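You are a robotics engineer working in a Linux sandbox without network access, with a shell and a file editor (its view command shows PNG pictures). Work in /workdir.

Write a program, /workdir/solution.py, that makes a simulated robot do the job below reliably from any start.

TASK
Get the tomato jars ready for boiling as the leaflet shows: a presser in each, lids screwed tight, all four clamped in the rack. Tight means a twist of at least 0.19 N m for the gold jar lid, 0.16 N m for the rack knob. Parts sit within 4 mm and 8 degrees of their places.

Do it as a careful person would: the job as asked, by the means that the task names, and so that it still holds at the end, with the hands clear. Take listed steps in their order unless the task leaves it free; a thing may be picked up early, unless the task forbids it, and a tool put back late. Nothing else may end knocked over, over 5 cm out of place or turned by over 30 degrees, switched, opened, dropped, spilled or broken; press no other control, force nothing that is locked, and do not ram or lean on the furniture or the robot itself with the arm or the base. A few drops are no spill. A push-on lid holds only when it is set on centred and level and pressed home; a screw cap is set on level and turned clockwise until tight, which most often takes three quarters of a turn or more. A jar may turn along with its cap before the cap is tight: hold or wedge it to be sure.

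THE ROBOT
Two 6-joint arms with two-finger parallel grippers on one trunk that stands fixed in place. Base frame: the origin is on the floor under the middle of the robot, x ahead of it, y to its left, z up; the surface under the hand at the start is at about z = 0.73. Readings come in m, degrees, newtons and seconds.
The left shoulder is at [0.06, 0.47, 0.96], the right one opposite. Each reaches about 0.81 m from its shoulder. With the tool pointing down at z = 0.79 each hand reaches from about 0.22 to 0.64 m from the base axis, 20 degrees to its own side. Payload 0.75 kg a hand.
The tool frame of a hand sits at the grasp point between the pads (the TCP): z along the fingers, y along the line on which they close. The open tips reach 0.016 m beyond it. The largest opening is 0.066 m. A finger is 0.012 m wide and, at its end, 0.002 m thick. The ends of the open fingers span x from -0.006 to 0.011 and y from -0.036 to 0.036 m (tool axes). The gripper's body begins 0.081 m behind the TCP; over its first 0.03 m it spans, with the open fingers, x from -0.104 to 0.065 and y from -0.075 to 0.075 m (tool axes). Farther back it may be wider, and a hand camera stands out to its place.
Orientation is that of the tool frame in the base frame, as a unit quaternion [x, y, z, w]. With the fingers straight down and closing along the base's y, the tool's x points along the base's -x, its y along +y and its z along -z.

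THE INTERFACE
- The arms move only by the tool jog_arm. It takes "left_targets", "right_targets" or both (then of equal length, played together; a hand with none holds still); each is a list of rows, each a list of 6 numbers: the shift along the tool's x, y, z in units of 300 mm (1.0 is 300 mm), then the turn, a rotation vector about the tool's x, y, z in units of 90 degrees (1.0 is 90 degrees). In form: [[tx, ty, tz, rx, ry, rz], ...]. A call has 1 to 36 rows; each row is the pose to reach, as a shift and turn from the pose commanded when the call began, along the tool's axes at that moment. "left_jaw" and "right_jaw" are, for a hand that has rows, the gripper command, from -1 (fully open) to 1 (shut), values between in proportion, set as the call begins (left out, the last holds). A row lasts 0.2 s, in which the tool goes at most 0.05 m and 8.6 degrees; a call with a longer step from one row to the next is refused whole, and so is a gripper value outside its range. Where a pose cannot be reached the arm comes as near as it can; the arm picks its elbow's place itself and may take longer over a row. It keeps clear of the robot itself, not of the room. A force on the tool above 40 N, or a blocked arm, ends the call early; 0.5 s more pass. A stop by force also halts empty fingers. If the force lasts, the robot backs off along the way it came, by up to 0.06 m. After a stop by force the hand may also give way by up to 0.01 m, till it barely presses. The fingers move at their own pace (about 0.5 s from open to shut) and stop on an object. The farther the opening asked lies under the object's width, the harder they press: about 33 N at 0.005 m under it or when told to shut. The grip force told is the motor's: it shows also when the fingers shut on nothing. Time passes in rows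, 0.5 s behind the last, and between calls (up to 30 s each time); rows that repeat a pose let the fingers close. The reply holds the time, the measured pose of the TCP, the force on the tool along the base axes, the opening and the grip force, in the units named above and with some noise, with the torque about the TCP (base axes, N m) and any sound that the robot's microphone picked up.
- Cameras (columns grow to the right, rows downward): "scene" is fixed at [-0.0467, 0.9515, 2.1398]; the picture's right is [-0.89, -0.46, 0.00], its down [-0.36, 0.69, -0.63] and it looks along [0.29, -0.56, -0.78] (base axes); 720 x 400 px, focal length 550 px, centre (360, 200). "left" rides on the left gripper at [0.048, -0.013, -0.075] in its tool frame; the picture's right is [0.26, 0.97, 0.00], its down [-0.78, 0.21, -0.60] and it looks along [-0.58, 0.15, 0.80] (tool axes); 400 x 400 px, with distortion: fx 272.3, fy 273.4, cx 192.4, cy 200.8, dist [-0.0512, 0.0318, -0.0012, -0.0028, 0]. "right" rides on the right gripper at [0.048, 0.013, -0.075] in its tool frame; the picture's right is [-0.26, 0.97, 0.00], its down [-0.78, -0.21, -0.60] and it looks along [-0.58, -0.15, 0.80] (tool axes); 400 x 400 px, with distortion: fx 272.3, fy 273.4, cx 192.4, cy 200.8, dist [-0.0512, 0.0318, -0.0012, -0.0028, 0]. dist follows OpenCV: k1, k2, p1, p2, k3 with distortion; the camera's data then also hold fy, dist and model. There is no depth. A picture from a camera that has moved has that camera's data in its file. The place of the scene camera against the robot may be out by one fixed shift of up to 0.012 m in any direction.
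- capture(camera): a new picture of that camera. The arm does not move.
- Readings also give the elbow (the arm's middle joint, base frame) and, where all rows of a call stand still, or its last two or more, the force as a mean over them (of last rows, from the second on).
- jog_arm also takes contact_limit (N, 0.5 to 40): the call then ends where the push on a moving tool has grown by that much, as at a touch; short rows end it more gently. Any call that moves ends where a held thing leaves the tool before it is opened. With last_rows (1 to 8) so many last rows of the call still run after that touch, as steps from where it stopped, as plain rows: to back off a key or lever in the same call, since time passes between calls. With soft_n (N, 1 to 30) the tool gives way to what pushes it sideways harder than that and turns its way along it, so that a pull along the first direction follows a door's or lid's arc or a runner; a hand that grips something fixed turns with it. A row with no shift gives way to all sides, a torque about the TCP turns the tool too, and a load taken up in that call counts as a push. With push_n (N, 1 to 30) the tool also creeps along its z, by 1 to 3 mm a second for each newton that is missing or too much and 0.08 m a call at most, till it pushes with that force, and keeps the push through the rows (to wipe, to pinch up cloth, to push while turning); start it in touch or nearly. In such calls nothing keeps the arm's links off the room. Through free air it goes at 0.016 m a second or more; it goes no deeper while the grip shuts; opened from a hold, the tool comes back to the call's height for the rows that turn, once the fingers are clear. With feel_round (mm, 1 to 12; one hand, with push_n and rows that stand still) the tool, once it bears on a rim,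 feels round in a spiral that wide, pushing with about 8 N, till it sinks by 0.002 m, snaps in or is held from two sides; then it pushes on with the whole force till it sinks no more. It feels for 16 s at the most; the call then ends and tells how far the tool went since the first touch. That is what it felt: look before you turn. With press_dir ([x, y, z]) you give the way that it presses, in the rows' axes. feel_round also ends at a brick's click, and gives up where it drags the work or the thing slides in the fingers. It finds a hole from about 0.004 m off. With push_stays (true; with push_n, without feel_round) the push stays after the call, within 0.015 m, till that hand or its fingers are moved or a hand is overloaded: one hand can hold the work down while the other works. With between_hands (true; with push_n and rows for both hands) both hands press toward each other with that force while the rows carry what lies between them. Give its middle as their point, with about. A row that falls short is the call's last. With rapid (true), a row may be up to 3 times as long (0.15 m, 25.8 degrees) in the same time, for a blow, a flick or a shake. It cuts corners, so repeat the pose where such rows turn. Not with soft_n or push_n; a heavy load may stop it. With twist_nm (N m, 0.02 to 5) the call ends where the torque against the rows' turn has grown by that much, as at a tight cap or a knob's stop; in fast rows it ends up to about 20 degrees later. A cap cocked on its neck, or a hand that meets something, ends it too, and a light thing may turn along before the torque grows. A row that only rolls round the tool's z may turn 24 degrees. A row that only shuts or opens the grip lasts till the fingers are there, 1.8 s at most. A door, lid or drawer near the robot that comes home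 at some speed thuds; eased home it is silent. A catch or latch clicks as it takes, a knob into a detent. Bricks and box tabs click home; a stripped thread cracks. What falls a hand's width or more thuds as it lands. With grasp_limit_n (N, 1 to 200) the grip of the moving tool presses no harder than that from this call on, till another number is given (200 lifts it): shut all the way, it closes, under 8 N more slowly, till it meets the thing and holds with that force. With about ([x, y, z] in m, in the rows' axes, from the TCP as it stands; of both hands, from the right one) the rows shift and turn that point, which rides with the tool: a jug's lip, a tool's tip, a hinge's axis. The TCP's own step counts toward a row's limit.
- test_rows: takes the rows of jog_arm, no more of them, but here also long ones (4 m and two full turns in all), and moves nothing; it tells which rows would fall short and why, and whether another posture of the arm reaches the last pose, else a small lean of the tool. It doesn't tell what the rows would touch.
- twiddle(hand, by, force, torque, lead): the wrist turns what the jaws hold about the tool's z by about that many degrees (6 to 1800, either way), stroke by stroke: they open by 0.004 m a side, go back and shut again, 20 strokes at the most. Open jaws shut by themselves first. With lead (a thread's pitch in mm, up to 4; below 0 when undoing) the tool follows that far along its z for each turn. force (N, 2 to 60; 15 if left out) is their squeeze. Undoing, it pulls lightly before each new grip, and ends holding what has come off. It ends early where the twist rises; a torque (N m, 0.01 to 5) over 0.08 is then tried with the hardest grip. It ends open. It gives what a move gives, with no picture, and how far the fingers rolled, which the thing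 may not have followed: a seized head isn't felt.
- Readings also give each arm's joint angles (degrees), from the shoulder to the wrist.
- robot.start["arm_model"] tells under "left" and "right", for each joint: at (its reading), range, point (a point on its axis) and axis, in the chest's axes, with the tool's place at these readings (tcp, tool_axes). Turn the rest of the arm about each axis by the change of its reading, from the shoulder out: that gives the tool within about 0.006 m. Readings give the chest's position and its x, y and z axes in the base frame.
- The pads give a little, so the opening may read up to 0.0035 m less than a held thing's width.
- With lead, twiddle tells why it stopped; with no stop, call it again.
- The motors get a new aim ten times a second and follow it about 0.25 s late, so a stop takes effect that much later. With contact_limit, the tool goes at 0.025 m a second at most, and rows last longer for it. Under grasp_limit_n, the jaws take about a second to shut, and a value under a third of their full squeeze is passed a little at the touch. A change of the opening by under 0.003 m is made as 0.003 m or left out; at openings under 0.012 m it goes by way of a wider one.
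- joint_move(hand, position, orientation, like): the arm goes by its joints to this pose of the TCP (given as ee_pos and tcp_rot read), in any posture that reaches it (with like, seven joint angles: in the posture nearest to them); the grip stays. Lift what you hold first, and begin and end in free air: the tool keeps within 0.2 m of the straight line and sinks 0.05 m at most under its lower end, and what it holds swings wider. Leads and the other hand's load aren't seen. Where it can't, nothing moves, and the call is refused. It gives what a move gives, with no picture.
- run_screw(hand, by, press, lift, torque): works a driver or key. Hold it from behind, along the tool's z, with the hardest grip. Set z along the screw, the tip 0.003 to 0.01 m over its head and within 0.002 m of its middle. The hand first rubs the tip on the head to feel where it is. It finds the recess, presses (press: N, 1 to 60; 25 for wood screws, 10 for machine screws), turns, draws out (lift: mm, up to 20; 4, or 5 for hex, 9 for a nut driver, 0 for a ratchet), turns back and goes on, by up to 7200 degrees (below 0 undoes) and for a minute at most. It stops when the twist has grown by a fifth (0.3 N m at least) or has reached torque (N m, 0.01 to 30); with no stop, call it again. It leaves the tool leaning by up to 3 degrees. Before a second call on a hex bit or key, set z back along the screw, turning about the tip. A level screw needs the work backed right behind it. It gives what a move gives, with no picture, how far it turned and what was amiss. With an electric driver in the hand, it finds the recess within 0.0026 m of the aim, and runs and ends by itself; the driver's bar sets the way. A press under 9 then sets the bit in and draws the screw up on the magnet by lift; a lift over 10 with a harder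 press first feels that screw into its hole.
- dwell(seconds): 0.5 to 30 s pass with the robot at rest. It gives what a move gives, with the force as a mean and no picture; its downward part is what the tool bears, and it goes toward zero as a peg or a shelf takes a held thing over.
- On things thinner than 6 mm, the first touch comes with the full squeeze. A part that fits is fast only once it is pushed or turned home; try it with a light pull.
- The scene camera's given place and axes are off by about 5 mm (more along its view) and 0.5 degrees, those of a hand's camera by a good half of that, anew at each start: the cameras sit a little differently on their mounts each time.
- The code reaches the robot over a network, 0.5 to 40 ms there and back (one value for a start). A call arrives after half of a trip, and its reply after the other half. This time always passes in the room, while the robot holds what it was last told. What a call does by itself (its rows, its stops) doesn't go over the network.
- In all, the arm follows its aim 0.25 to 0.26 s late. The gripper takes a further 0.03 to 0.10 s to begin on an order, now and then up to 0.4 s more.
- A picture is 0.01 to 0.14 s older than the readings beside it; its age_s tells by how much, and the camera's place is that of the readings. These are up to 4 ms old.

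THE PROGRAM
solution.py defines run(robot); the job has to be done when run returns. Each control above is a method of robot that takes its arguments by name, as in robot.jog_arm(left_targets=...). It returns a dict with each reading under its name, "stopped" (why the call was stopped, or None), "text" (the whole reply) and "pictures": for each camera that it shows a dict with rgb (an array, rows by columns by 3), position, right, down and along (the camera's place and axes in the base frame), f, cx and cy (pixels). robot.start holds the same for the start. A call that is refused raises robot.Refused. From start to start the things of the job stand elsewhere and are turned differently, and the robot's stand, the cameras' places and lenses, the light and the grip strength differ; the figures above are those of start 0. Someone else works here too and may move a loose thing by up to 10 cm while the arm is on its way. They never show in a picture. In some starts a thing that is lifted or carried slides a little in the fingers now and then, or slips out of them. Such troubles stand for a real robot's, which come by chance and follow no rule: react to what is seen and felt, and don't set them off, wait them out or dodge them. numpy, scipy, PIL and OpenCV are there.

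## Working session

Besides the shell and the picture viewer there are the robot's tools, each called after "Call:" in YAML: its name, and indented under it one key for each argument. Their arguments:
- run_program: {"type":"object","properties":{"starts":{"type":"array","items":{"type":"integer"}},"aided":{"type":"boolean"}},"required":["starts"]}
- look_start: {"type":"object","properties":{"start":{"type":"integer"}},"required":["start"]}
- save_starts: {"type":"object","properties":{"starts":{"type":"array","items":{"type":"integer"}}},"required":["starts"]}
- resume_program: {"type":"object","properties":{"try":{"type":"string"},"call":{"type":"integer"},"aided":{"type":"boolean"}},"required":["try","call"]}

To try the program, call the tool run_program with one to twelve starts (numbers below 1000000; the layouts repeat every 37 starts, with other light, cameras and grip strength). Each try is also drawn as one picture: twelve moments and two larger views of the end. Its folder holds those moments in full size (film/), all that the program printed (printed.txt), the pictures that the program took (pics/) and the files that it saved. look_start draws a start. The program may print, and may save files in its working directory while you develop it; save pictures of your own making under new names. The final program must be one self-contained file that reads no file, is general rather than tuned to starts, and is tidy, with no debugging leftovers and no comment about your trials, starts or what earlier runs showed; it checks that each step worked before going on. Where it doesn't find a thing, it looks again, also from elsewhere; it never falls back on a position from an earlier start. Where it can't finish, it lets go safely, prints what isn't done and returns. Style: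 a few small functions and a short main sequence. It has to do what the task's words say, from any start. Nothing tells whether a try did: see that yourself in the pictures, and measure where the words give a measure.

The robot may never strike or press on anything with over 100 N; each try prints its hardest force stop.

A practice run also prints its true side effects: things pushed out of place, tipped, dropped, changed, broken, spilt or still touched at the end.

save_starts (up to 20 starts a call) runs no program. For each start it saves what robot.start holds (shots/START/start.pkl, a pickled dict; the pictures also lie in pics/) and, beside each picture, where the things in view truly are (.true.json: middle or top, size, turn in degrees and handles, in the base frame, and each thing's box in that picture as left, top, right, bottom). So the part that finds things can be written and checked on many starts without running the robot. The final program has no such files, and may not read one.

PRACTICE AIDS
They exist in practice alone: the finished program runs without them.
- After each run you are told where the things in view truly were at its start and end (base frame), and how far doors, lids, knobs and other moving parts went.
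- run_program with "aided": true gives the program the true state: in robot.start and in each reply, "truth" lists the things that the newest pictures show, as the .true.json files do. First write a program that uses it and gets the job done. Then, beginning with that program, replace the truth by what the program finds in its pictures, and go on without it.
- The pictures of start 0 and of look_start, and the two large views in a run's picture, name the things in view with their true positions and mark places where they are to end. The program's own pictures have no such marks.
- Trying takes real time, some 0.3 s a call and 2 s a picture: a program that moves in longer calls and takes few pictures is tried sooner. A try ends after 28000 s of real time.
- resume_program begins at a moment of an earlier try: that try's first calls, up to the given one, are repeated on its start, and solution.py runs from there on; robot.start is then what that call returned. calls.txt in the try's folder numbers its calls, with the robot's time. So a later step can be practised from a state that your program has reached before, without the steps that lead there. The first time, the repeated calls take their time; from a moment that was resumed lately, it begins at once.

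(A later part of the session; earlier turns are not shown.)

```bash
cd /workdir && cat src/h_job.py
```

```text
# ---------------------------------------------------------------- the steps of the job

RACK_EASING = 0.005
TURNING_ROOM = 0.238  # nearer to the robot than this, a rolling hand would meet its body
FINGERTIPS = 0.016
STROKE = 324
LID_PRESS, LID_TWIST, LID_PITCH, THREAD_DRAG = 32.5, 0.19, 0.004, 0.025
WEDGE_PUSH, WEDGE_TILT = 8.5, 0.8
KNOB_PRESS, KNOB_TWIST = 8, 0.16


def slide_route(bench, spot):
    """Two straight legs, as rows of points, along which the rack stays clear of the boards."""
    room, start = room_in(bench.ground), bench.rack.foot

    def cost(legs):
        route = np.concatenate(legs)
        tightness = np.maximum(RACK.radius + 0.025 - room[cells(route[1:])], 0)
        return np.linalg.norm(np.diff(route, axis=0), axis=1) @ (1 + (tightness / 0.005) ** 2)

    bends = (start + spot) / 2 + block((-0.1, -0.1, 0), (0.1, 0.1, 0), 0.01)
    return min(((np.linspace(start, bend, 20), np.linspace(bend, spot, 20)) for bend in bends), key=cost)


def clear_route(bench, legs):
    route = cKDTree(np.concatenate(legs)[:, :2])
    for thing in bench.loose:
        if thing not in bench.stowed and route.query(thing.points[:, :2])[0].min() < RACK.radius + 0.005:
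            arm = bench.arm_for(thing.foot)
            examine(bench, arm, thing)
            set_aside(bench, arm, thing)


def work_spot(bench):
    """Where the wrists can turn straight over every cup, and whether the rack stands there."""
    nearest = TURNING_ROOM + np.max(CUPS @ bench.rack.place[0, :3])
    spot = free_spot(bench, bench.rack, WORK_SPOT, 0.005, bench.loose, nearest + 0.015)
    margin = 0 if bench.packed else 0.005
    return spot, apart(spot, bench.rack.foot) < 0.025 - margin and bench.rack.foot[0] > nearest + margin


def drag_rack(bench, arm, goal, point, within):
    """Go to goal with the rack's post in the fingers, and on until the rack is that near the point."""
    for _ in range(3):
        stopped = arm.glide(goal, speed=0.01)
        bench.shift_rack(pose(np.r_[(arm.pose @ arm.held)[:2, 3], TABLE], bench.rack.place[:3, :3]))
        log("  slid", point * 1000, (arm.pose @ arm.held)[:3, 3] * 1000, arm.reply[arm.name + "_ft_force"])
        if stopped or not within < apart(bench.rack.foot, point) < 0.045:
            break
        goal = shifted(arm.pose, 0.8 * (point - bench.rack.foot))
    if stopped or apart(bench.rack.foot, point) > 0.025:
        raise Trouble("the rack does not slide")


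def fetch_rack(bench):
    """Slide the rack, by its post, to its work spot."""
    spot, there = work_spot(bench)
    if there or any(thing.kind is PLATE for thing in bench.stowed):
        return
    clear_route(bench, slide_route(bench, spot))
    arm = bench.arm_for(bench.rack.foot)
    inspect_rack(bench, arm)
    tool = plan_grasp(bench, arm, bench.rack, pose(spot), RACK.leans)
    if tool is None:
        if bench.packed:
            return
        raise Trouble("the rack cannot be gripped where it is")
    pick(bench, arm, bench.rack, tool)
    grip = shifted(arm.pose, UP * RACK_EASING - bench.rack.foot)
    for leg, within in zip(slide_route(bench, spot), (0.025, 0.007)):
        drag_rack(bench, arm, shifted(grip, leg[-1]), leg[-1], within)
    lower(arm, TABLE, 0)
    release(arm)
    bench.rack_views = arm, inspect_rack(bench, arm)
    if not work_spot(bench)[1]:
        raise Trouble("the rack is not where it was slid to")


def view_rack(bench, arm):
    """Fresh views of the rack by that arm, with the rack at its work spot."""
    if bench.rack_views[0] is not arm:
        bench.rack_views = arm, inspect_rack(bench, arm)
    return bench.rack_views[1]


def rack_unmoved(bench, arm):
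    """Whether the waiting arm still sees the rack where it was."""
    place, support = fit_rim(bench, [bench.other(arm).look()], wide=True, spread=(2, 2, 1, 0.2, 0.2))
    log("  watch", (place[:3, 3] - bench.rack.foot) * 1000, round(support, 2))
    return support > 0.45 and apart(place[:3, 3], bench.rack.foot) < 0.01


def seat_for(bench, views, kind, cup):
    """Where a thing of that kind has to go, given how the jar stands in that cup."""
    seat = bench.seat(kind, cup)
    if (JAR, cup) in bench.packed:
        seat[:2] = fit(JAR, views, pose(bench.seat(JAR, cup)), IN_CUP, starts=0)[0][:2, 3]
    return seat


def choose_arm(bench, thing, seat):
    """The arm nearer to the thing; if the seat is too hard for it, it passes the thing to the other."""
    arm, kind, maps = bench.arm_for(thing.foot), thing.kind, maps_around(bench, thing, seat)
    if any(best_turn(arm, maps, pose(seat), hold(kind, lean), opening(kind, 0.007))[0] > 5 for lean in kind.leans):
        return arm
    examine(bench, arm, thing)
    set_aside(bench, arm, thing, for_other=True)
    park(arm)
    return bench.other(arm)


def take(bench, arm, thing, seat):
    """Grip a thing so that it can go into that seat; if need be, stand it somewhere else first."""
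    for _ in range(4):
        examine(bench, arm, thing)
        tool = None if thing.fallen else plan_grasp(bench, arm, thing, pose(seat), thing.kind.leans)
        if tool is not None:
            return pick(bench, arm, thing, tool)
        set_aside(bench, arm, thing)
    raise Trouble(f"no grip on a {thing.kind.name} suits its seat")


def pack(bench, kind, cup=None):
    """Put a loose thing of that kind into its seat, and see that it is there."""
    fetch_rack(bench)
    things = [thing for thing in bench.loose if thing.kind is kind]
    if not things:
        raise Trouble(f"no {kind.name} is to be seen")
    thing = min(things, key=lambda thing: (thing not in bench.stowed, thing.fallen,
                                           min(apart(arm.shoulder, thing.foot) for arm in bench.arms)))
    arm = choose_arm(bench, thing, bench.seat(kind, cup))
    seat = seat_for(bench, view_rack(bench, arm), kind, cup)
    take(bench, arm, thing, seat)
    tool = hover(bench, arm, seat, kind.entry - kind.seat + 0.014)
    if not rack_unmoved(bench, arm):
        raise Trouble("the rack has moved")
    arm.move(shifted(tool, UP * (kind.entry - kind.seat + 0.004)), within=0.0008, speed=0.005)
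    log("  over", ((arm.pose @ arm.held)[:3, 3] - seat) * 1000)
    insert(arm, seat)
    release(arm).place = pose(seat)
    bench.rack_views = arm, inspect_rack(bench, arm)
    if not refit(thing, bench.rack_views[1], IN_RACK, 8) or thing.tilt > 6:
        raise Trouble(f"a {kind.name} does not sit right")
    thing.straighten()
    miss = thing.foot - bench.seat(kind, cup)
    if np.hypot(*miss[:2]) > 0.007 or abs(miss[2]) > 0.004:
        raise Trouble(f"a {kind.name} is not in its place")
    bench.loose.remove(thing)
    bench.packed[kind, cup] = thing


def upright(arm, point, roll):
    return arm.rolled(pose(point, pointing(heading(point - arm.shoulder))), roll)


def rub_lid(arm, middle, step, count, push=0):
    """One clockwise stroke of so many steps with the fingertips pressed on the lid; tells the torques read.
    A push (1 outward, -1 inward) also wedges the jar against its cup, mostly by the fingertip
    that travels that way. The stroke ends early if the hand starts to wander off the lid."""
    way = push * unit((middle - arm.shoulder) * [1, 1, 0])
    axes = turn(-WEDGE_TILT * way) @ upright(arm, middle, -step * count / 2)[:3, :3]
    arm.move(pose(middle + UP * 0.006, axes), within=0.001, speed=0.005)
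    arm.glide(shifted(arm.pose, UP * (middle[2] - 0.002 - arm.pose[2, 3])), speed=0.003)
    torques = []
    try:
        arm.press(LID_PRESS - arm.caution)
        if push:
            arm.bear(WEDGE_PUSH * way)
        while len(torques) < count and apart(arm.pose[:3, 3], middle) < 0.0065 and arm.pose[2, 3] > middle[2] - 0.007:
            torques.append(arm.twist(step))
        log("  rub", arm.caution, push, (arm.pose[:3, 3] - middle) * 1000, np.array(torques), arm.reply[arm.name + "_ft_force"])
        arm.caution = max(arm.caution - 0.3, 0)
    except Stopped:
        log("  stopped", np.array(torques))
        arm.caution = min(arm.caution + 1.5, 6)
    middle[2] = np.clip(arm.pose[2, 3], middle[2] - LID_PITCH, middle[2])
    arm.rise(middle[2] + 0.01)
    return torques


def run_lid_down(arm, middle):
    """Turn the lid down its thread, and note the torque that the wrist reads while it runs freely."""
    torques = []
    for _ in range(5):
        torques += rub_lid(arm, middle, STROKE / 12, 12 - len(torques))
        if len(torques) > 9:
            arm.running_torque = min(np.median(torques), arm.running_torque + 0.03)
            return
    raise Trouble("a lid cannot be turned")


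def wring_lid(arm, middle):
    """Turn on in short strokes until three of them have met the full twist. Returns the twist reached."""
    twists = [0, 0, 0]
    for push in (1, -1) * 6:
        torques = rub_lid(arm, middle, 9, 6, push)[1:]
        if len(torques) > 2:
            twists.append(np.mean(sorted(torques)[-3:]) - arm.running_torque + THREAD_DRAG)
        log("   twist", round(twists[-1], 3), dev_angle(arm))
        if sorted(twists)[-3] > LID_TWIST:
            break
    return np.mean(sorted(twists)[-3:])


def is_down(lid):
    return lid.foot[2] < TABLE + LID.seat - LID_PITCH / 4


def on_thread(bench, kind, cup=None):
    """The lid or knob that sits ready to be screwed down, and the arm for that."""
    if (kind, cup) not in bench.packed:
        pack(bench, kind, cup)
    fetch_rack(bench)
    thing = bench.packed[kind, cup]
    arm = bench.arm_for(thing.foot)
    if not refit(thing, view_rack(bench, arm), ON_THREAD, 8):
        del bench.packed[kind, cup]
        raise Trouble(f"a {kind.name} is no longer on its thread")
    bench.rack_views = None, None
    return thing, arm


def tighten_lid(bench, cup):
    """Turn the lid with both fingertips pressed on its top. The push also holds the jar still."""
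    lid, arm = on_thread(bench, LID, cup)
    middle = carry(lid.place, UP * LID.height) + UP * FINGERTIPS
    travel(bench, arm, upright(arm, middle + UP * 0.02, -STROKE / 2), gap=0.044)
    dev_angle(arm, True)
    if not rack_unmoved(bench, arm):
        raise Trouble("the rack has moved")
    if not is_down(lid) or arm.running_torque == np.inf:
        run_lid_down(arm, middle)
    twist = wring_lid(arm, middle)
    log("  twist", round(twist, 3))
    arm.rise(SAFE_HEIGHT)
    if not refit(lid, view_rack(bench, arm), ON_THREAD, 4) or not is_down(lid):
        raise Trouble("a lid has not gone down on its thread")
    if twist < LID_TWIST:
        raise Trouble("a lid does not get tight")
    print(f"Lid {cup + 1} is tight at {twist:.2f} N m.")


def screw_knob(arm, idle):
    """One clockwise stroke with the knob in the fingers. Returns the twist at which it came tight, or None."""
    twists = [0]
    while arm.mirror * arm.q[5] < STROKE / 2 - 1:
        step = 3 if max(twists[-2:]) > KNOB_TWIST else 12
        twists.append(arm.twist(min(step, STROKE / 2 - arm.mirror * arm.q[5])) - idle)
        steady = min(twists[-3:]) > KNOB_TWIST and np.mean(twists[-3:]) > 1.6 * KNOB_TWIST
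        if steady or twists[-1] > 2.6 * KNOB_TWIST:
            log("  tight", np.array(twists), arm.pose[:3, 3] * 1000)
            return twists[-1]
    log("  stroke", np.array(twists), arm.pose[:3, 3] * 1000)
    return None


def tighten_knob(bench):
    """Run the knob down the post, stroke by stroke, until it clamps the plate."""
    knob, arm = on_thread(bench, KNOB)
    tool = upright(arm, np.r_[knob.foot[:2], TABLE + KNOB.seat + FINGERTIPS], -STROKE / 2)
    travel(bench, arm, shifted(tool, UP * 0.04), gap=opening(KNOB))
    idle = np.mean([arm.twist(15) for _ in range(6)])
    log("  friction", round(idle, 3))
    if not rack_unmoved(bench, arm):
        raise Trouble("the rack has moved")
    for _ in range(12):
        arm.move(tool, within=0.0008, speed=0.008)
        if abs(arm.grip(0) - KNOB.width) > 0.004:
            raise Trouble("the grip on the knob failed")
        arm.press(KNOB_PRESS)
        twist = screw_knob(arm, idle)
        arm.grip(opening(KNOB))
        if twist:
            break
    else:
        raise Trouble("the knob does not get tight")
    arm.rise(SAFE_HEIGHT + 0.02)
    seen = refit(knob, view_rack(bench, arm), ON_THREAD, 8)
    if not seen or knob.foot[2] > TABLE + PLATE.seat + PLATE.height + 0.003:
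        raise Trouble("the knob has not gone down to the plate")
    print(f"The knob is tight at {twist:.2f} N m.")


def let_go(bench):
    """Put down what the hands still hold, and lift them clear."""
    for arm in bench.arms:
        arm.relax()
        if arm.load not in (None, bench.rack) and abs(arm.gap - arm.load.kind.width) < 0.004:
            with suppress(Trouble, arm.robot.Refused):
                set_down(bench, arm, side_spot(bench, arm, arm.load))
        arm.load = None
        with suppress(Trouble, arm.robot.Refused):
            arm.grip(min(arm.gap + 0.008, FULL_GAP))
            if arm.pose[2, 3] < SAFE_HEIGHT:
                arm.rise(SAFE_HEIGHT)
    bench.rack_views = None, None


def achieve(bench, step, *details):
    """Do a step; after a trouble, let go, look everything over and try again."""
    for attempt in range(6):
        try:
            if attempt and bench.ground is not None:
                survey(bench)
            log("==", step.__name__, [getattr(d, "name", d) for d in details])
            step(bench, *details)
            return True
        except (Trouble, ValueError, cv2.error, bench.arms[0].robot.Refused) as trouble:
            print(f"Trouble: {trouble}")
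            log("TROUBLE", trouble)
            let_go(bench)
    return False


def job_steps():
    steps = [("measuring the rack", calibrate_arms), ("looking over the table", survey)]
    steps += [(f"{kind.name} {cup + 1}", pack, kind, cup) for kind in (JAR, PRESSER, LID) for cup in range(4)]
    steps += [(f"tightening lid {cup + 1}", tighten_lid, cup) for cup in range(4)]
    steps += [(kind.name, pack, kind) for kind in (PLATE, KNOB)] + [("tightening the knob", tighten_knob)]
    return steps
```

```bash
cd /workdir && cat src/f_bench.py src/final.py src/dev.py
```

```text
# ---------------------------------------------------------------- what stands where

CUPS = np.array([(1, -1, 0), (-1, -1, 0), (1, 1, 0), (-1, 1, 0)]) * 0.046
CUP_HULL = np.r_[ring(16) * 0.033 + UP * 0.008, ring(16) * 0.033 + UP * 0.032]
EASIEST_YAW = -15  # the cups are numbered so that the rack's turn is nearest to this
PARTS = {PLATE: 1, JAR: 4, LID: 4, KNOB: 1, PRESSER: 4}
SURVEY = [(0.23, 0.04), (0.42, 0), (0.48, 0.15), (0.68, 0.15), (0.68, 0.4), (0.48, 0.4), (0.28, 0.33), (0.2, 0.2)]
WORK_SPOT, FAR_SPOT = np.array([0.3, 0, TABLE]), np.array([0.53, 0, TABLE])
BOARD_TOP, BOARD_COLOUR = TABLE + 0.008, (0.365, -0.2)
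CLUTTER_TOP = TABLE + 0.075
PLINTH_FRONT, PLINTH_TOP, WAIST_RADIUS = 0.185, TABLE + 0.095, 0.098
SPOTTED, ON_TABLE, UNMOVED = (4, 4, 4, 6, 6), (6, 6, 5, 12, 12), (2, 2, 0.5, 0.5, 0.5)
IN_RACK, IN_CUP, ON_THREAD = (1.5, 1.5, 2, 3, 3), (0.5, 0.5, 0.5, 0.1, 0.1), (1.5, 1.5, 3, 0.3, 0.3)


@dataclass(eq=False)
class Thing:
    kind: Kind
    place: np.ndarray

    @property
    def foot(self):
        return self.place[:3, 3]

    @property
    def face(self):
        """Middle of the first of its circles, which the pictures tell best."""
        return carry(self.place, UP * self.kind.rings[0][1])

    @property
    def tilt(self):
        return np.degrees(np.arccos(min(self.place[2, 2], 1)))

    @property
    def fallen(self):
        return self.kind is JAR and self.tilt > 45

    @property
    def points(self):
        return carry(self.place, body_points(self.kind))

    def straighten(self):
        self.place = pose(self.face - UP * self.kind.rings[0][1])


class Bench:
    """The arms and all that they know of the table."""

    def __init__(self, robot):
        self.arms = Arm(robot, "left"), Arm(robot, "right")
        self.rack, self.ground, self.rack_views = None, None, (None, None)
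        self.loose, self.packed = [], {}

    def other(self, arm):
        return self.arms[arm is self.arms[0]]

    def arm_for(self, point):
        """The arm nearer to that point, once the other is out of its way."""
        arm = min(self.arms, key=lambda arm: apart(arm.shoulder, point))
        park(self.other(arm))
        return arm

    def seat(self, kind, cup):
        """Where a thing of that kind belongs, over that cup or (None) on the post."""
        middle = self.rack.foot if cup is None else carry(self.rack.place, CUPS[cup])
        return np.r_[middle[:2], TABLE + kind.seat]

    @property
    def stowed(self):
        """All that is in the rack, sitting right or not."""
        return [*self.packed.values(),
                *(thing for thing in self.loose if apart(thing.foot, self.rack.foot) < RACK.radius)]

    def shift_rack(self, place):
        change = place @ np.linalg.inv(self.rack.place)
        for thing in *self.stowed, self.rack:
            thing.place = change @ thing.place

    def heights(self, without=()):
        """Map of how high things stand."""
        heights = self.ground.copy()
        for thing in self.rack, *self.packed.values(), *self.loose:
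            if thing not in without:
                np.maximum.at(heights, cells(thing.points), thing.points[:, 2])
        return cv2.morphologyEx(heights, cv2.MORPH_CLOSE, disc(CELL))


def cells(points):
    return tuple(np.clip(np.int32((points[:, :2] - MAP[0, 0]) / CELL + 0.5), 0, np.array(MAP.shape[:2]) - 1).T)


def block(low, high, step):
    lines = [np.linspace(a, b, int(np.ceil((b - a) / step)) + 1) for a, b in zip(low, high)]
    return np.stack(np.meshgrid(*lines), -1).reshape(-1, 3)


@cache
def body_points(kind):
    parts = []
    for radius, top in kind.body:
        flat = block((-radius, -radius, 0), (radius, radius, 0), CELL)
        flat = flat[np.hypot(*flat.T[:2]) <= radius]
        wall = ring(int(7 * radius / CELL)) * radius
        parts += [flat, flat + UP * top, *(wall + UP * height for height in np.arange(0, top, CELL))]
    return np.concatenate(parts)


@cache
def hand_points(gap):
    """Points that fill the fingers, the camera and the gripper's body (tool axes)."""
    parts = [block(low, high, 7) / 1000 for low, high in HAND_BLOCKS]
    for z in np.arange(16, -76, -4):
        x0, x1, y0, y1 = (np.interp(-z, -FINGER_SECTIONS[:, 0], column) for column in FINGER_SECTIONS.T[1:])
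        parts += [on_finger(block((x0, y0, z), (x1, y1, z), 5), gap, side) for side in (-1, 1)]
    return np.concatenate(parts)


def park(arm):
    """Wait at the side, with the work spot in view."""
    goal = viewpoint(arm, WORK_SPOT, pointing(90 * arm.mirror, 25), 0.46)
    if np.abs(difference(goal, arm.pose) / [1, 1, 1, 500, 500, 500]).max() > 0.03:
        if arm.pose[2, 3] < SAFE_HEIGHT:
            arm.rise(SAFE_HEIGHT)
        arm.move(goal, within=0.02, gap=FULL_GAP)


def calibrate_arms(bench):
    racks = []
    for arm in bench.arms:
        park(bench.other(arm))
        racks.append(gauge_rack(arm))
    park(bench.arms[1])
    middle = racks[0][:3, 3]
    view = look_at(bench.arms[0], middle)
    over, _ = sight_rack(view, middle)
    if over is None or apart(rack_middle(view, over), middle) > 0.004:
        raise Trouble("the rack moved while it was measured")
    bench.rack = Thing(RACK, agree(bench.arms, racks))


def fit_rim(bench, views, wide, spread=(4, 4, 0.3, 0.1, 0.1)):
    """Fit the part of the rack's rim that its cups and the things in them do not hide.
    If wide, also try far from its last place."""
    hiding = [carry(bench.rack.place, cup + CUP_HULL) for cup in CUPS] + [thing.points[::5] for thing in bench.stowed]

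    def fit_at(shift):
        shown = [view.without([points + shift for points in hiding]) for view in views]
        return fit(RACK, shown, pose(bench.rack.foot + shift), spread)

    near = far = fit_at(0)
    if wide and near[1] < 0.65:
        far = max(map(fit_at, block((-0.12, -0.12, 0), (0.12, 0.12, 0), 0.015)), key=lambda each: each[1])
    return far if far[1] > near[1] + 0.15 else near


def measure_rack(bench, views, wide=False):
    """Find the rack by its rim and its turn by its holes; tell whether the views show it."""
    place, support = fit_rim(bench, views, wide)
    log("rack", place[:2, 3] * 1000, round(support, 2))
    if support < 0.55:
        return False
    dots = np.concatenate([dark_dots(view, place[:3, 3], RACK.radius) for view in views]) - place[:2, 3]
    nodes = dots[np.hypot(*dots.T) < 5.5 * HOLE_PITCH] @ [1, 1j] / HOLE_PITCH
    last = heading(bench.rack.place[:3, 0])
    yaws = (last if bench.stowed else EASIEST_YAW) + np.arange(-45, 45, 0.2)
    turned = np.exp(-1j * np.radians(yaws))[:, None] * nodes
    hits = np.exp(-np.abs(turned - turned.round()) ** 2 / 0.08 ** 2).sum(1)
    bench.shift_rack(rack_frame(*place[:2, 3], yaws[hits.argmax()] if hits.max() > 8 else last))
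    return True


def inspect_rack(bench, arm):
    """Look closely at the rack, and farther round if it is gone from its place. Returns the views."""
    for _ in range(3):
        views = [look_at(arm, bench.rack.foot + 0.04 * UP, swing, lean, distance=0.22)
                 for swing, lean in ((35, 10), (-35, -5))]
        if measure_rack(bench, views):
            return views
        measure_rack(bench, [look_at(arm, bench.rack.foot, swing, distance=0.36) for swing in (-40, 0, 40)], True)
    raise Trouble("the rack could not be found again")


def ground_heights(bench, views):
    """Map of the bare table, the boards, the robot's own body and whatever else stands about."""
    def shown(colour, height):
        seen = np.zeros(MAP.shape[:2], bool)
        for view in views:
            off = np.linalg.norm((tones(view) - view.arm.table_tone)[..., :2] - colour, axis=2)
            mask = cv2.morphologyEx(np.uint8(off < 0.065) & view.free, cv2.MORPH_OPEN, np.ones((5, 5)))
            seen |= view.sample(mask, view.pixels(map_at(height)), cv2.INTER_NEAREST) > 0
        return seen

    bare, board = shown((0, 0), TABLE), shown(BOARD_COLOUR, BOARD_TOP)
    clutter = ~bare & ~board
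    for thing in bench.rack, *bench.loose:
        distances = np.linalg.norm(MAP - (thing.foot + thing.face)[:2] / 2, axis=2)
        clutter &= distances > thing.kind.radius + 0.02
        bare |= (distances < RACK.radius) & (thing.kind is RACK)
    nearest = ndimage.distance_transform_edt(~bare & ~board, return_distances=False, return_indices=True)
    heights = np.where(board[tuple(nearest)], BOARD_TOP, TABLE).astype(np.float32)
    clutter = cv2.dilate(cv2.morphologyEx(np.uint8(clutter), cv2.MORPH_OPEN, disc(0.022)), disc(0.008))
    heights[clutter > 0] = CLUTTER_TOP
    heights[MAP[..., 0] < PLINTH_FRONT] = PLINTH_TOP
    for arm in bench.arms:
        heights[np.linalg.norm(MAP - arm.shoulder[:2], axis=2) < WAIST_RADIUS] = arm.shoulder[2]
    return heights


def lying(point, yaw):
    """Pose of a jar that lies on its side at that point, with its mouth toward yaw."""
    axes = turn(UP * yaw) @ turn([0, 90, 0])
    return pose(point + UP * JAR.radius - axes[:, 2] * JAR.body[0][1] / 2, axes)


def fit_fallen(views, spot):
    """Fit a jar that lies on its side: first its filling, then the end that has the neck."""
    def best(guesses, starts):
        return max((fit(JAR, views, guess, SPOTTED, guess[:3, :3], starts) for guess in guesses),
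                   key=lambda each: each[1])

    place, _ = best([lying(spot, yaw) for yaw in range(0, 360, 24)], 3)
    return best([place, place @ pose(UP * (2 * JAR.rings[0][1] - JAR.wall), turn([180, 0, 0]))], 4)


def identify(views, kind, spot):
    """The pose of a thing of that kind at that spot, and how sure it is."""
    rim = spot + UP * kind.rings[0][1] + kind.radius * ring(8)
    views = [view for view in views if view.sees(view.pixels(rim)).mean() > 0.6
             and unit(view.camera[:3, 3] - spot)[2] > 0.55]
    if not views:
        return pose(spot), 0
    fits = [fit(kind, views, pose(spot), SPOTTED, starts=4)]
    if kind is JAR and fits[0][1] < 0.66:
        fits += [fit(JAR, views, pose(spot), ON_TABLE, starts=24), fit_fallen(views, spot)]
    return max(fits, key=lambda each: each[1])


def find(views, kind, level, known):
    """Things of that kind that the views show at that level beside the known things, the surest first."""
    found = [identify(views, kind, spot) for spot in candidates(views, kind, level)
             if all(apart(spot, thing.face) > thing.kind.radius + kind.radius / 2 for thing in known)]
    return [Thing(kind, place) for place, support in sorted(found, key=lambda each: -each[1])
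            if support > 0.55 and tint(kind, views, place) > 0.3]


def take_stock(bench, views):
    """Note the loose parts on the table; look in and on the rack for those that are missing."""
    bench.loose = [thing for thing in bench.loose if thing in bench.stowed]
    searches = [(kind, 0.005, False) for kind in PARTS]
    searches += [(kind, level, True) for kind in PARTS for level in (kind.seat, 0.005, 0.09, 0.03)]
    for kind, level, in_rack in searches:
        alike = [thing for thing in (*bench.packed.values(), *bench.loose) if thing.kind is kind]
        if len(alike) < PARTS[kind]:
            known = alike if in_rack else [bench.rack, *bench.loose]
            bench.loose += find(views, kind, TABLE + level, known)[:PARTS[kind] - len(alike)]


def survey(bench):
    """Look over the whole table, from other sides too if a part is missing, and note what stands where."""
    views = []
    for swing in (0, 35):
        for arm in bench.arms:
            park(bench.other(arm))
            views += [look_at(arm, np.array([x, -arm.mirror * y, TABLE]), swing, -10, distance=0.36) for x, y in SURVEY]
        measure_rack(bench, views, True)
        take_stock(bench, views)
        if len(bench.loose) + len(bench.packed) == sum(PARTS.values()):
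            break
    bench.ground = ground_heights(bench, views)
    log("survey", [(t.kind.name[0], *np.int32(t.foot[:2] * 1000).tolist()) for t in bench.loose])


def refit(thing, views, spread, starts=1):
    """Correct the thing's pose by the views; tell whether they show it."""
    place, support = fit(thing.kind, views, thing.place, spread, thing.place[:3, :3], starts)
    log("  fit", thing.kind.name, place[:3, 3] * 1000, round(Thing(thing.kind, place).tilt, 1), round(support, 2), round(tint(thing.kind, views, place), 2))
    seen = support > 0.5 and tint(thing.kind, views, place) > 0.3
    if seen:
        thing.place = place
    return seen


def examine(bench, arm, thing):
    """Measure a loose thing from close by."""
    aim = carry(thing.place, UP * thing.kind.height / 2)
    views = [look_at(arm, aim, swing, lean, distance=0.15) for swing, lean in ((30, 15), (-30, -10))]
    if thing.fallen:
        thing.place, _ = fit_fallen(views, (thing.foot + thing.face) / 2 - UP * JAR.radius)
    if not refit(thing, views, ON_TABLE, starts=16):
        bench.loose.remove(thing)
        raise Trouble(f"a {thing.kind.name} is no longer where it was")
    if thing.tilt < 3:
        thing.straighten()
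    thing.place = shifted(thing.place, UP * max(TABLE - 0.0025 - thing.points[:, 2].min(), 0))
def run(robot):
    bench, steps = Bench(robot), job_steps()
    while steps and achieve(bench, *steps[0][1:]):
        steps.pop(0)
    for arm in bench.arms:
        with suppress(Trouble, robot.Refused):
            park(arm)
    print("Not done: " + ", ".join(step[0] for step in steps) if steps else "The jars are ready for boiling.")
# ======== dev harness
import pickle, time, traceback
np.set_printoptions(precision=2, suppress=True, linewidth=200)
def zip_reply(r):
    r = dict(r); r['pictures'] = {k: dict(p, rgb=cv2.imencode('.png', p['rgb'])[1]) for k, p in r.get('pictures', {}).items()}; return r
def unzip_reply(r):
    r = dict(r); r['pictures'] = {k: dict(p, rgb=cv2.imdecode(p['rgb'], 1)) for k, p in r.get('pictures', {}).items()}; return r
class TapeEnd(BaseException): pass
class Tape:
    """Logs all calls; replays the first `upto` calls of an earlier log."""
    def __init__(s, robot, replay=None, upto=10**9):
        s.live = robot; s.log = []; s.old = []
        if replay:
            s.old = pickle.load(open(f'/workdir/runs/{replay}/log.pkl', 'rb'))[:upto + 1]
            s.start = unzip_reply(s.old[0][2])
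        else: s.start = robot.start
        s.log.append(('start', {}, zip_reply(s.start)))
        s.Refused = robot.Refused if robot else type('Refused', (Exception,), {})
        s.last = s.start; s.truth = s.start.get('truth')
    def __getattr__(s, name):
        def call(**kw):
            n = len(s.log)
            if n < len(s.old):
                if s.old[n][0] != name: raise TapeEnd(f'replay differs at {n}: {s.old[n][0]} / {name}')
                r = unzip_reply(s.old[n][2]); s.log.append(s.old[n])
            else:
                if s.live is None: raise TapeEnd('end')
                r = getattr(s.live, name)(**kw); s.log.append((name, kw, zip_reply(r)))
            s.last = r
            if r.get('pictures') and 'truth' in r: s.truth = r['truth']
            return r
        return call
    @property
    def n(s): return len(s.log) - 1
    def save(s):
        if s.live is not None: 
            b=pickle.dumps(s.log)
            for i in range(0,len(b),30000000): open('part_a'+chr(97+i//30000000),'wb').write(b[i:i+30000000])
def truths(tape, name): return [t for t in tape.truth if t['name'] == name]
TAPE=[None];BASE=[0]
def log(*a):
    if TAPE[0] and TAPE[0].live is not None:
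        with open('log.txt','a') as f: print(TAPE[0].n+BASE[0],*a,file=f)
    else: print(*a)
A0=[0]
def dev_angle(arm,first=False):
    if not TAPE[0].truth: return ''
    TAPE[0].capture(camera='left' if arm.name=='right' else 'right');T=TAPE[0].truth;p=arm.pose[:3,3]
    try:
        f=lambda n:min((t for t in T if t['name']==n),key=lambda t:apart(t['centre'],p))
        l,j=f('gold jar lid'),f('small tomato jar')
        a=(j['yaw']-l['yaw']) if apart(l['centre'],p)<.04>apart(j['centre'],p) else np.nan
        if first: A0[0]=a
        return 'angle %.0f jar %.0f'%((a-A0[0]-180)%360+180,j['yaw'])
    except Exception as e: return repr(e)
def lid_angles(T):
    L=[t for t in T if t['name']=='gold jar lid' and t['centre'][2]>0.8];J=[t for t in T if t['name']=='small tomato jar']
    key=lambda t:(t['centre'][1]>np.mean([l['centre'][1] for l in L]),t['centre'][0]<np.mean([l['centre'][0] for l in L]))
    if len(L)==4==len(J): return np.array([(j['yaw']-l['yaw'])%360 for l,j in zip(sorted(L,key=key),sorted(J,key=key))])
KINDS={k.name:k for k in(RACK,JAR,PRESSER,LID,PLATE,KNOB)}
def dump_state(obj,path):
    class P(pickle.Pickler):
        def persistent_id(s,o): return 'tape' if isinstance(o,Tape) else o.name if isinstance(o,Kind) else None
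    with open(path,'wb') as f: P(f).dump(obj)
def load_state(path,tape=None):
    class U(pickle.Unpickler):
        def persistent_load(s,i): return tape if i=='tape' else KINDS[i]
        def find_class(s,m,n): return globals()[n] if n in('Bench','Arm','View','Thing') else super().find_class(m,n)
    r=U(open(path,'rb')).load()
    for a in r[1].arms: a.__dict__.setdefault('missed',[])
    if r[1].ground is not None and len(r[1].ground)<len(MAP):
        g=np.pad(r[1].ground,((len(MAP)-len(r[1].ground),0),(0,0)),'edge');g[MAP[...,0]<PLINTH_FRONT]=PLINTH_TOP
        for a in r[1].arms: g[np.linalg.norm(MAP-a.shoulder[:2],axis=2)<WAIST_RADIUS]=a.shoulder[2]
        r[1].ground=g
    return r
def do_steps(bench,steps,first=0):
    tape=TAPE[0]
    for i,(name,step,*details) in enumerate(steps):
        if i<first: continue
        t0=time.time()
        if not achieve(bench,step,*details):
            print('Not done:',name);break
        if tape.live is not None: dump_state((i+1,bench),f'state_{tape.n+BASE[0]}.pkl')
        log('done',name,'%.0fs'%(time.time()-t0))
        if STOP and name==STOP: break
    for arm in bench.arms: park(arm)
def run(robot):
    import sys,types
    m=types.ModuleType('solution');m.__dict__.update(globals());sys.modules['solution']=m
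    for c in(Bench,Arm,View,Thing): c.__module__='solution'
    tape=TAPE[0]=Tape(robot,*REPLAY)
    try:
        if RESUME:
            first,bench=load_state(f'/workdir/runs/{RESUME[0]}/state_{RESUME[1]}.pkl',tape);BASE[0]=RESUME[1]
            for a in bench.arms: a.running_torque=a.running_torque or np.inf
            do_steps(bench,job_steps(),first)
        else: do_steps(Bench(tape), job_steps())
    except (Exception, TapeEnd): traceback.print_exc(file=sys.stdout)
    finally: tape.save()
```

```bash
cd /workdir && cat src/e_things.py; cat dv.py lg.py keep.sh ed.py
```

```text
# ---------------------------------------------------------------- the loose things

@dataclass(frozen=True)
class Kind:
    """A kind of round thing. Heights count from its foot, along its axis."""
    name: str
    body: tuple         # radius and top of the cylinders that it is made of, the widest first
    rings: tuple        # radius and height (or heights, far and near) of the circles that show on it
    colour: tuple       # log red/green, log blue/green and log green, against the table's
    spread: tuple       # of that colour
    width: float        # of the part that is gripped
    grip_height: float  # of the middle of the grip
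    grip_depth: float   # of that point along the fingers
    lean: int           # how far the hand may lean as it puts the thing in its seat
    entry: float = 0    # height of its foot over the table where it meets its seat
    seat: float = 0     # and where it comes to rest
    wall: float = 0     # how far a wall of its colour shows below the first circle

    @property
    def radius(self):
        return self.body[0][0]

    @property
    def height(self):
        return self.body[-1][1]

    @property
    def leans(self):
        return range(-20, self.lean + 1, 4)


RACK = Kind("rack", ((0.102, 0.008), (0.097, 0.032), (0.005, 0.127)), ((0.102, 0.008),),
            (0.13, 0.09, -0.1), (0.08, 0.08, 0.6), 0.008, 0.097, 0.006, 48)
JAR = Kind("jar", ((0.0285, 0.064), (0.0247, 0.0825)), ((0.0265, 0.059), (0.022, 0.0823)),
           (0.95, -0.25, -1.1), (0.3, 0.35, 0.9), 0.057, 0.055, 0.009, 48, 0.032, 0.0075, wall=0.0535)
PRESSER = Kind("presser", ((0.02, 0.003), (0.006, 0.017)), ((0.0201, 0.003, 0.0015), (0.0057, 0.017)),
               (0.13, 0.065, 0.25), (0.08, 0.08, 0.4), 0.012, 0.012, 0.0105, 24, 0.089, 0.068)
LID = Kind("lid", ((0.028, 0.012),), ((0.0281, 0.0108),),
           (0.32, -0.8, -0.4), (0.2, 0.35, 1.0), 0.056, 0.0075, 0.011, 24, 0.089, 0.083)
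PLATE = Kind("clamp plate", ((0.058, 0.003), (0.012, 0.021)), ((0.0581, 0.003), (0.0043, 0.021)),
             (0.13, 0.09, -0.05), (0.08, 0.08, 0.5), 0.024, 0.014, 0.009, 32, 0.127, 0.091)
KNOB = Kind("knob", ((0.018, 0.02),), ((0.0176, 0.02), (0.0176, 0.02, 0.004), (0.0041, 0.02)),
            (0.13, 0.11, -1.0), (0.11, 0.14, 0.7), 0.035, 0.012, 0.009, 24, 0.127, 0.12)

CELL = 0.002
MAP = np.stack(np.meshgrid(np.arange(0.1, 0.82, CELL), np.arange(-0.62, 0.62, CELL), indexing="ij"), -1)


def ring(count):
    angles = np.linspace(0, 2 * np.pi, count, endpoint=False)
    return np.c_[np.cos(angles), np.sin(angles), np.zeros(count)]


def tones(view):
    red, green, blue = np.log(cv2.GaussianBlur(view.rgb.astype(np.float32), (0, 0), 1) + 4).transpose(2, 0, 1)
    return np.dstack([red - green, blue - green, green])


def table_tone(views):
    """The colour of the table, which is the greenest thing in the views."""
    seen = np.concatenate([tones(view)[view.free > 0] for view in views])
    seen = seen[seen[:, 2] > 4.3]
    return np.median(seen[seen[:, 0] < np.percentile(seen[:, 0], 8) + 0.05], 0)


def likeness(view, kind):
    """How well each pixel's colour suits that kind, from 0 to 1."""
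    squares = np.sum(((tones(view) - view.arm.table_tone - kind.colour) / kind.spread) ** 2, 2)
    return (1 / (1 + squares ** 3)).astype(np.float32)


def tint(kind, views, place):
    """How well the colour of the face of a thing at that place suits its kind, from 0 to 1."""
    radius, top = kind.rings[0][:2]
    points, values = carry(place, np.r_[0.8 * ring(24), 0.55 * ring(24)] * radius + UP * (top - kind.wall / 4)), [0]
    for view in views:
        pixels = view.pixels(points)
        values.extend(view.sample(likeness(view, kind), pixels[None])[0][view.sees(pixels)])
    return np.mean(values)


def disc(radius):
    line = np.arange(-int(radius / CELL), int(radius / CELL) + 1) * CELL
    return np.uint8(np.hypot(line, line[:, None]) <= radius)


def map_at(height):
    return np.dstack([MAP, np.full(MAP.shape[:2], height)])


def standing_out(view, kind, level):
    """For each place on the map: how much a disc of that kind's size and colour stands out
    from its surroundings there, and how well the view shows the place."""
    radius, top = kind.rings[0][:2]
    like, scores, shown = likeness(view, kind), [], 1
    inner, middle, outer = (np.float32(disc(each)) for each in (0.85 * radius, radius + 0.004, radius + 0.012))
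    for height in {top, top - kind.wall / 2, top - kind.wall}:
        pixels = view.pixels(map_at(level + height))
        free = view.sample(view.free, pixels, cv2.INTER_NEAREST).astype(np.float32)
        both = np.dstack([view.sample(like, pixels) * free, free])
        inside = cv2.filter2D(both, -1, inner)
        around = cv2.filter2D(both, -1, outer) - cv2.filter2D(both, -1, middle)
        scores.append(inside[..., 0] / (inside[..., 1] + 1) - around[..., 0] / (np.abs(around[..., 1]) + 1))
        shown = np.minimum(shown, (inside[..., 1] + around[..., 1]) / (inner.sum() + outer.sum() - middle.sum()))
    steep = unit(view.camera[:3, 3] - map_at(TABLE))[..., 2]
    return np.mean(scores, 0), np.clip(2.5 * shown - 1.5, 0, 1) * np.clip(3 * steep - 1.5, 0, 1)


def candidates(views, kind, level):
    """Places at that level where the views show something like that kind, the likeliest first."""
    scores, weights = np.array([standing_out(view, kind, level) for view in views]).swapaxes(0, 1)
    merged = (scores * weights).sum(0) / (weights.sum(0) + 0.1)
    merged = cv2.GaussianBlur(merged, (0, 0), 1.5)
    places = []
    while merged.max() > 0.25 and len(places) < 16:
        best = MAP[np.unravel_index(merged.argmax(), merged.shape)]
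        places.append(np.r_[best, level])
        merged[np.linalg.norm(MAP - best, axis=2) < 1.8 * kind.radius] = 0
    return places


def circle(eye, radius, *heights, whole=True):
    """Points and tangents of a circle, or of its part that faces the eye."""
    spokes = ring(int(24 + 1600 * radius))
    near = spokes @ eye > radius
    points = spokes * radius + np.where(near, heights[-1], heights[0])[:, None] * UP
    return np.c_[points, np.cross(UP, spokes)][near | whole]


def flanks(eye, radius, low, high):
    """Points and tangents of a cylinder's two outlines."""
    distance, lines = np.hypot(*eye[:2]), []
    for side in (-1, 1) if distance > 1.5 * radius else ():
        spoke = turn(UP * (heading(eye) + side * np.degrees(np.arccos(radius / distance))))[:, 0]
        lines += [np.r_[spoke * radius + UP * height, side * UP] for height in np.arange(high, low, -0.004)]
    return np.reshape(lines, (-1, 6))


def contour(kind, place, view):
    """Points on the thing's visible edges, and the edges' directions, in its own axes."""
    eye = carry(np.linalg.inv(place), view.camera[:3, 3])
    parts = [circle(eye, *each) for each in kind.rings]
    if kind is JAR:
        (radius, top), (neck, mouth) = kind.rings[0], kind.body[1]
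        bottom = top - kind.wall
        if place[2, 2] < 0.7 or eye[2] - top < 0.5 * np.hypot(*eye[:2]):
            parts = [circle(eye, radius, top, whole=eye[2] > top), circle(eye, radius, bottom, whole=eye[2] < bottom),
                     circle(eye, neck, mouth, whole=eye[2] > 2 * mouth)]
            parts += [flanks(eye, neck, kind.body[0][1], mouth - 0.002)] * 2
        parts.append(flanks(eye, radius, bottom, top - 0.004))
    return np.hsplit(np.concatenate(parts), 2)


def edges(view, kind, place, reach):
    """Points of the contour, their normals in the picture, the strongest change of colour
    within reach pixels of each, and its strength."""
    points, tangents = contour(kind, place, view)
    pixels = view.pixels(carry(place, points))
    normals = unit((view.pixels(carry(place, points + 1e-4 * tangents)) - pixels)[:, ::-1] * [1, -1])
    free = view.sees(pixels + reach * normals) & view.sees(pixels - reach * normals)
    steps = np.arange(-reach - 1.5, reach + 1.6, 0.5)
    profiles = view.sample(view.colours, pixels[:, None] + steps[:, None] * normals[:, None], cv2.INTER_CUBIC)
    slope = np.linalg.norm(profiles[:, 4:] - profiles[:, :-4], axis=2)
    best = (np.sqrt(slope) * np.exp(-0.3 * (steps[2:-2] / reach) ** 2))[:, 1:-1].argmax(1) + 1
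    a, b, c = (slope[np.arange(len(slope)), best + k] for k in (-1, 0, 1))
    offset = steps[best + 2] + np.clip(0.25 * (a - c) / np.minimum(a - 2 * b + c, -1e-6), -0.5, 0.5)
    return points[free], normals[free], (pixels + offset[:, None] * normals)[free], b[free]


def fit(kind, views, guess, spread, axes=np.eye(3), starts=1):
    """Fit a thing's pose to its edges in the views. spread tells how far the guess may be off:
    three shifts (mm) and two turns (degrees) about the grip's middle, in the given axes.
    Returns the pose and the share of the contour that the pictures bear out."""
    middle, spread = carry(guess, UP * kind.grip_height), np.r_[spread, 0.1]

    def placed(x):
        rotation = turn(axes @ [x[3], x[4], 0])
        return pose(middle - rotation @ middle + axes @ x[:3] / 1000, rotation) @ guess

    def misses(x, found):
        place = placed(x)
        return np.concatenate([np.sum((view.pixels(carry(place, points)) - seen) * normals, 1) + x[5]
                               for view, (points, normals, seen, _) in zip(views, found)])

    def settle(x, reaches):
        for reach in reaches:
            found = [edges(view, kind, placed(x), reach) for view in views]
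            strength, miss = np.concatenate([each[3] for each in found]), misses(x, found)
            slopes = np.array([misses(x + 0.01 * step, found) - miss for step in np.eye(6)]) / 0.01
            for _ in range(4):
                trust = np.clip(strength / 15, 0, 1) / (1 + (miss / (0.25 * reach)) ** 2) / max(0.7, 0.3 * reach) ** 2
                step = -np.linalg.solve(slopes * trust @ slopes.T + np.diag(spread ** -2),
                                        slopes * trust @ miss + x / spread ** 2)
                x, miss = x + step, miss + step @ slopes
        borne = np.clip(strength / 6 - 0.4, 0, 1) * np.exp(-0.5 * miss ** 2)
        return x, borne.sum() / max(len(borne), 30 * len(views[:2]))

    tries = [settle(np.zeros(6), (4, 2, 2, 2))] + [
        settle(x * spread * (n > 0), (10, 7, 4, 2, 2))
        for n, x in enumerate(np.random.default_rng(0).normal(size=(starts, 6)))]
    x, support = max(tries, key=lambda each: each[1] - 0.005 * np.sum((each[0] / spread) ** 2))
    return placed(x), support
from core import *
import core,mont
def show(ims,out='v/a.png',cols=3,scale=1):
    mont.mont([np.ascontiguousarray(i[...,::-1]) if i.ndim==3 else np.dstack([i]*3) for i in ims],out,cols,scale)
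def replay(run,exp,upto=10**9,fn='main',quiet=True):
    """re-run an experiment on its log; returns all Views (call number, view, truth)"""
    import io,contextlib
    views=[];old=Arm.look
    def look(s):
        v=old(s);v.n=s.robot.n;v.truth=s.robot.truth;views.append(v);return v
    Arm.look=look
    g=dict(vars(core));exec(open(exp).read(),g);t=Tape(None,run,upto)
    with contextlib.redirect_stdout(io.StringIO() if quiet else __import__('sys').stdout):
        try: g[fn](t)
        except TapeEnd as e: print(e)
    Arm.look=old
    return views
def circ(c,r,n=60,axis=UP):
    a=np.linspace(0,2*np.pi,n,endpoint=False);u=unit(np.cross(axis,[0,1,0.]));w=np.cross(axis,u)
    return np.asarray(c)+r*(np.cos(a)[:,None]*u+np.sin(a)[:,None]*w)
def draw(v,curves,k=2,box=None,cam=None,col=(255,255,0),gain=1):
    im=cv2.resize(np.clip(v.rgb*float(gain),0,255).astype(np.uint8),None,fx=k,fy=k,interpolation=cv2.INTER_CUBIC)
    for c in curves:
        for u in v.pixels(c,cam):
            if np.abs(u).max()<2000: cv2.circle(im,tuple(np.int32(np.round((u+.5)*k-.5))),0 if k<3 else 1,col,-1)
    if box is not None:
        u=np.int32(np.clip(v.pixels(np.array(box[0],float),cam),box[1],400-box[1]))
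        im=im[(u[1]-box[1])*k:(u[1]+box[1])*k,(u[0]-box[1])*k:(u[0]+box[1])*k]
    return im
def views_of(run,state):
    """all hand views in a run's log, with the arms' calibration from a saved state (run, n)"""
    log=pickle.load(open(f'/workdir/runs/{run}/log.pkl','rb'));arms={}
    for d in pickle.load(open(f'/workdir/runs/{state[0]}/state_{state[1]}.pkl','rb')):
        a=Arm.__new__(Arm);a.__dict__.update(d);arms[a.name]=a
    out={}
    for i,(n,k,r) in enumerate(log):
        if 'left_ee_pos' in r:
            for a in arms.values(): a.read(r)
        if n=='capture' and k['camera'] in arms:
            r=unzip_reply(r);v=View(arms[k['camera']],r['pictures'][k['camera']]);v.truth=r.get('truth');v.n=i;out[i]=v
    return out
def bench_of(run,n=None):
    import glob,re
    ns=sorted(int(re.findall(r'state_(\d+)',f)[0]) for f in glob.glob(f'/workdir/runs/{run}/state_*.pkl'))
    n=max(k for k in ns if n is None or k<=n)
    return load_state(f'/workdir/runs/{run}/state_{n}.pkl')[1]
def views(run,bench=None,base=0,a=0,b=10**9):
    """hand views of a run (keys: absolute call numbers), with the calibration of a bench"""
    bench=bench or bench_of(run);arms={x.name:copy.copy(x) for x in bench.arms};out={}
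    for i,(n,k,r) in enumerate(pickle.load(open(f'/workdir/runs/{run}/log.pkl','rb'))):
        if not a-3<=i+base<=b: continue
        if 'left_ee_pos' in r:
            for x in arms.values(): x.read(r)
        if n=='capture' and k['camera'] in arms and i+base>=a:
            r=unzip_reply(r);v=View(arms[k['camera']],r['pictures'][k['camera']]);v.truth=r.get('truth');v.n=i+base;out[i+base]=v
    return out
from core import *
import sys
log=pickle.load(open(f'runs/{sys.argv[1]}/log.pkl','rb'));base=int(sys.argv[4]) if len(sys.argv)>4 else 0
for i in range(int(sys.argv[2])-base,min(int(sys.argv[3])+1-base,len(log))):
    n,kw,r=log[i]
    if n=='capture': print(i+base,n,kw['camera']);continue
    h='left' if 'left_targets' in kw or kw.get('hand')=='left' else 'right'
    extra=[l[:50] for l in r['text'].split('\n') if not l.startswith(('stops so','left_','right_','right joints','left joints','chest','time'))]
    f=lambda v,k,d=0:' '.join(f'{x*k:.{d}f}' for x in v)
    print(i+base,h[0],len(kw.get(h+'_targets',[])),*[f'{k[-6:]}={v:.2f}' for k,v in kw.items() if 'targets' not in k and not isinstance(v,(list,str))],'|',f(r[h+'_ee_pos'],1000,1),'|',f(np.array(r[h+'_joint angles'])[JOINTS],1),'|',round(r[h+'_finger_gap']*1000,1),'|',f(r[h+'_ft_force'],1),'|',r[h+'_torque'][2],*extra)
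#!/bin/bash
# keeps big logs as parts; restores missing ones
for d in /workdir/runs/0{4,5}?_*; do [ -d $d ] || continue
 if [ -f $d/log.pkl ]; then [ -f $d/part_aa ] || { [ $(stat -c %s $d/log.pkl) -gt 35000000 ] && split -b 30M $d/log.pkl $d/part_; }
 elif [ -f $d/part_aa ]; then cat $d/part_* > $d/log.pkl; fi
done
def sub(p,*pairs):
    s=open(p).read()
    for a,b in zip(pairs[::2],pairs[1::2]):
        assert s.count(a)==1,(p,a,s.count(a));s=s.replace(a,b)
    open(p,'w').write(s)
def between(p,a,b,new):
    s=open(p).read();i=s.index(a);j=s.index(b,i+1);open(p,'w').write(s[:i]+new+s[j:])
```

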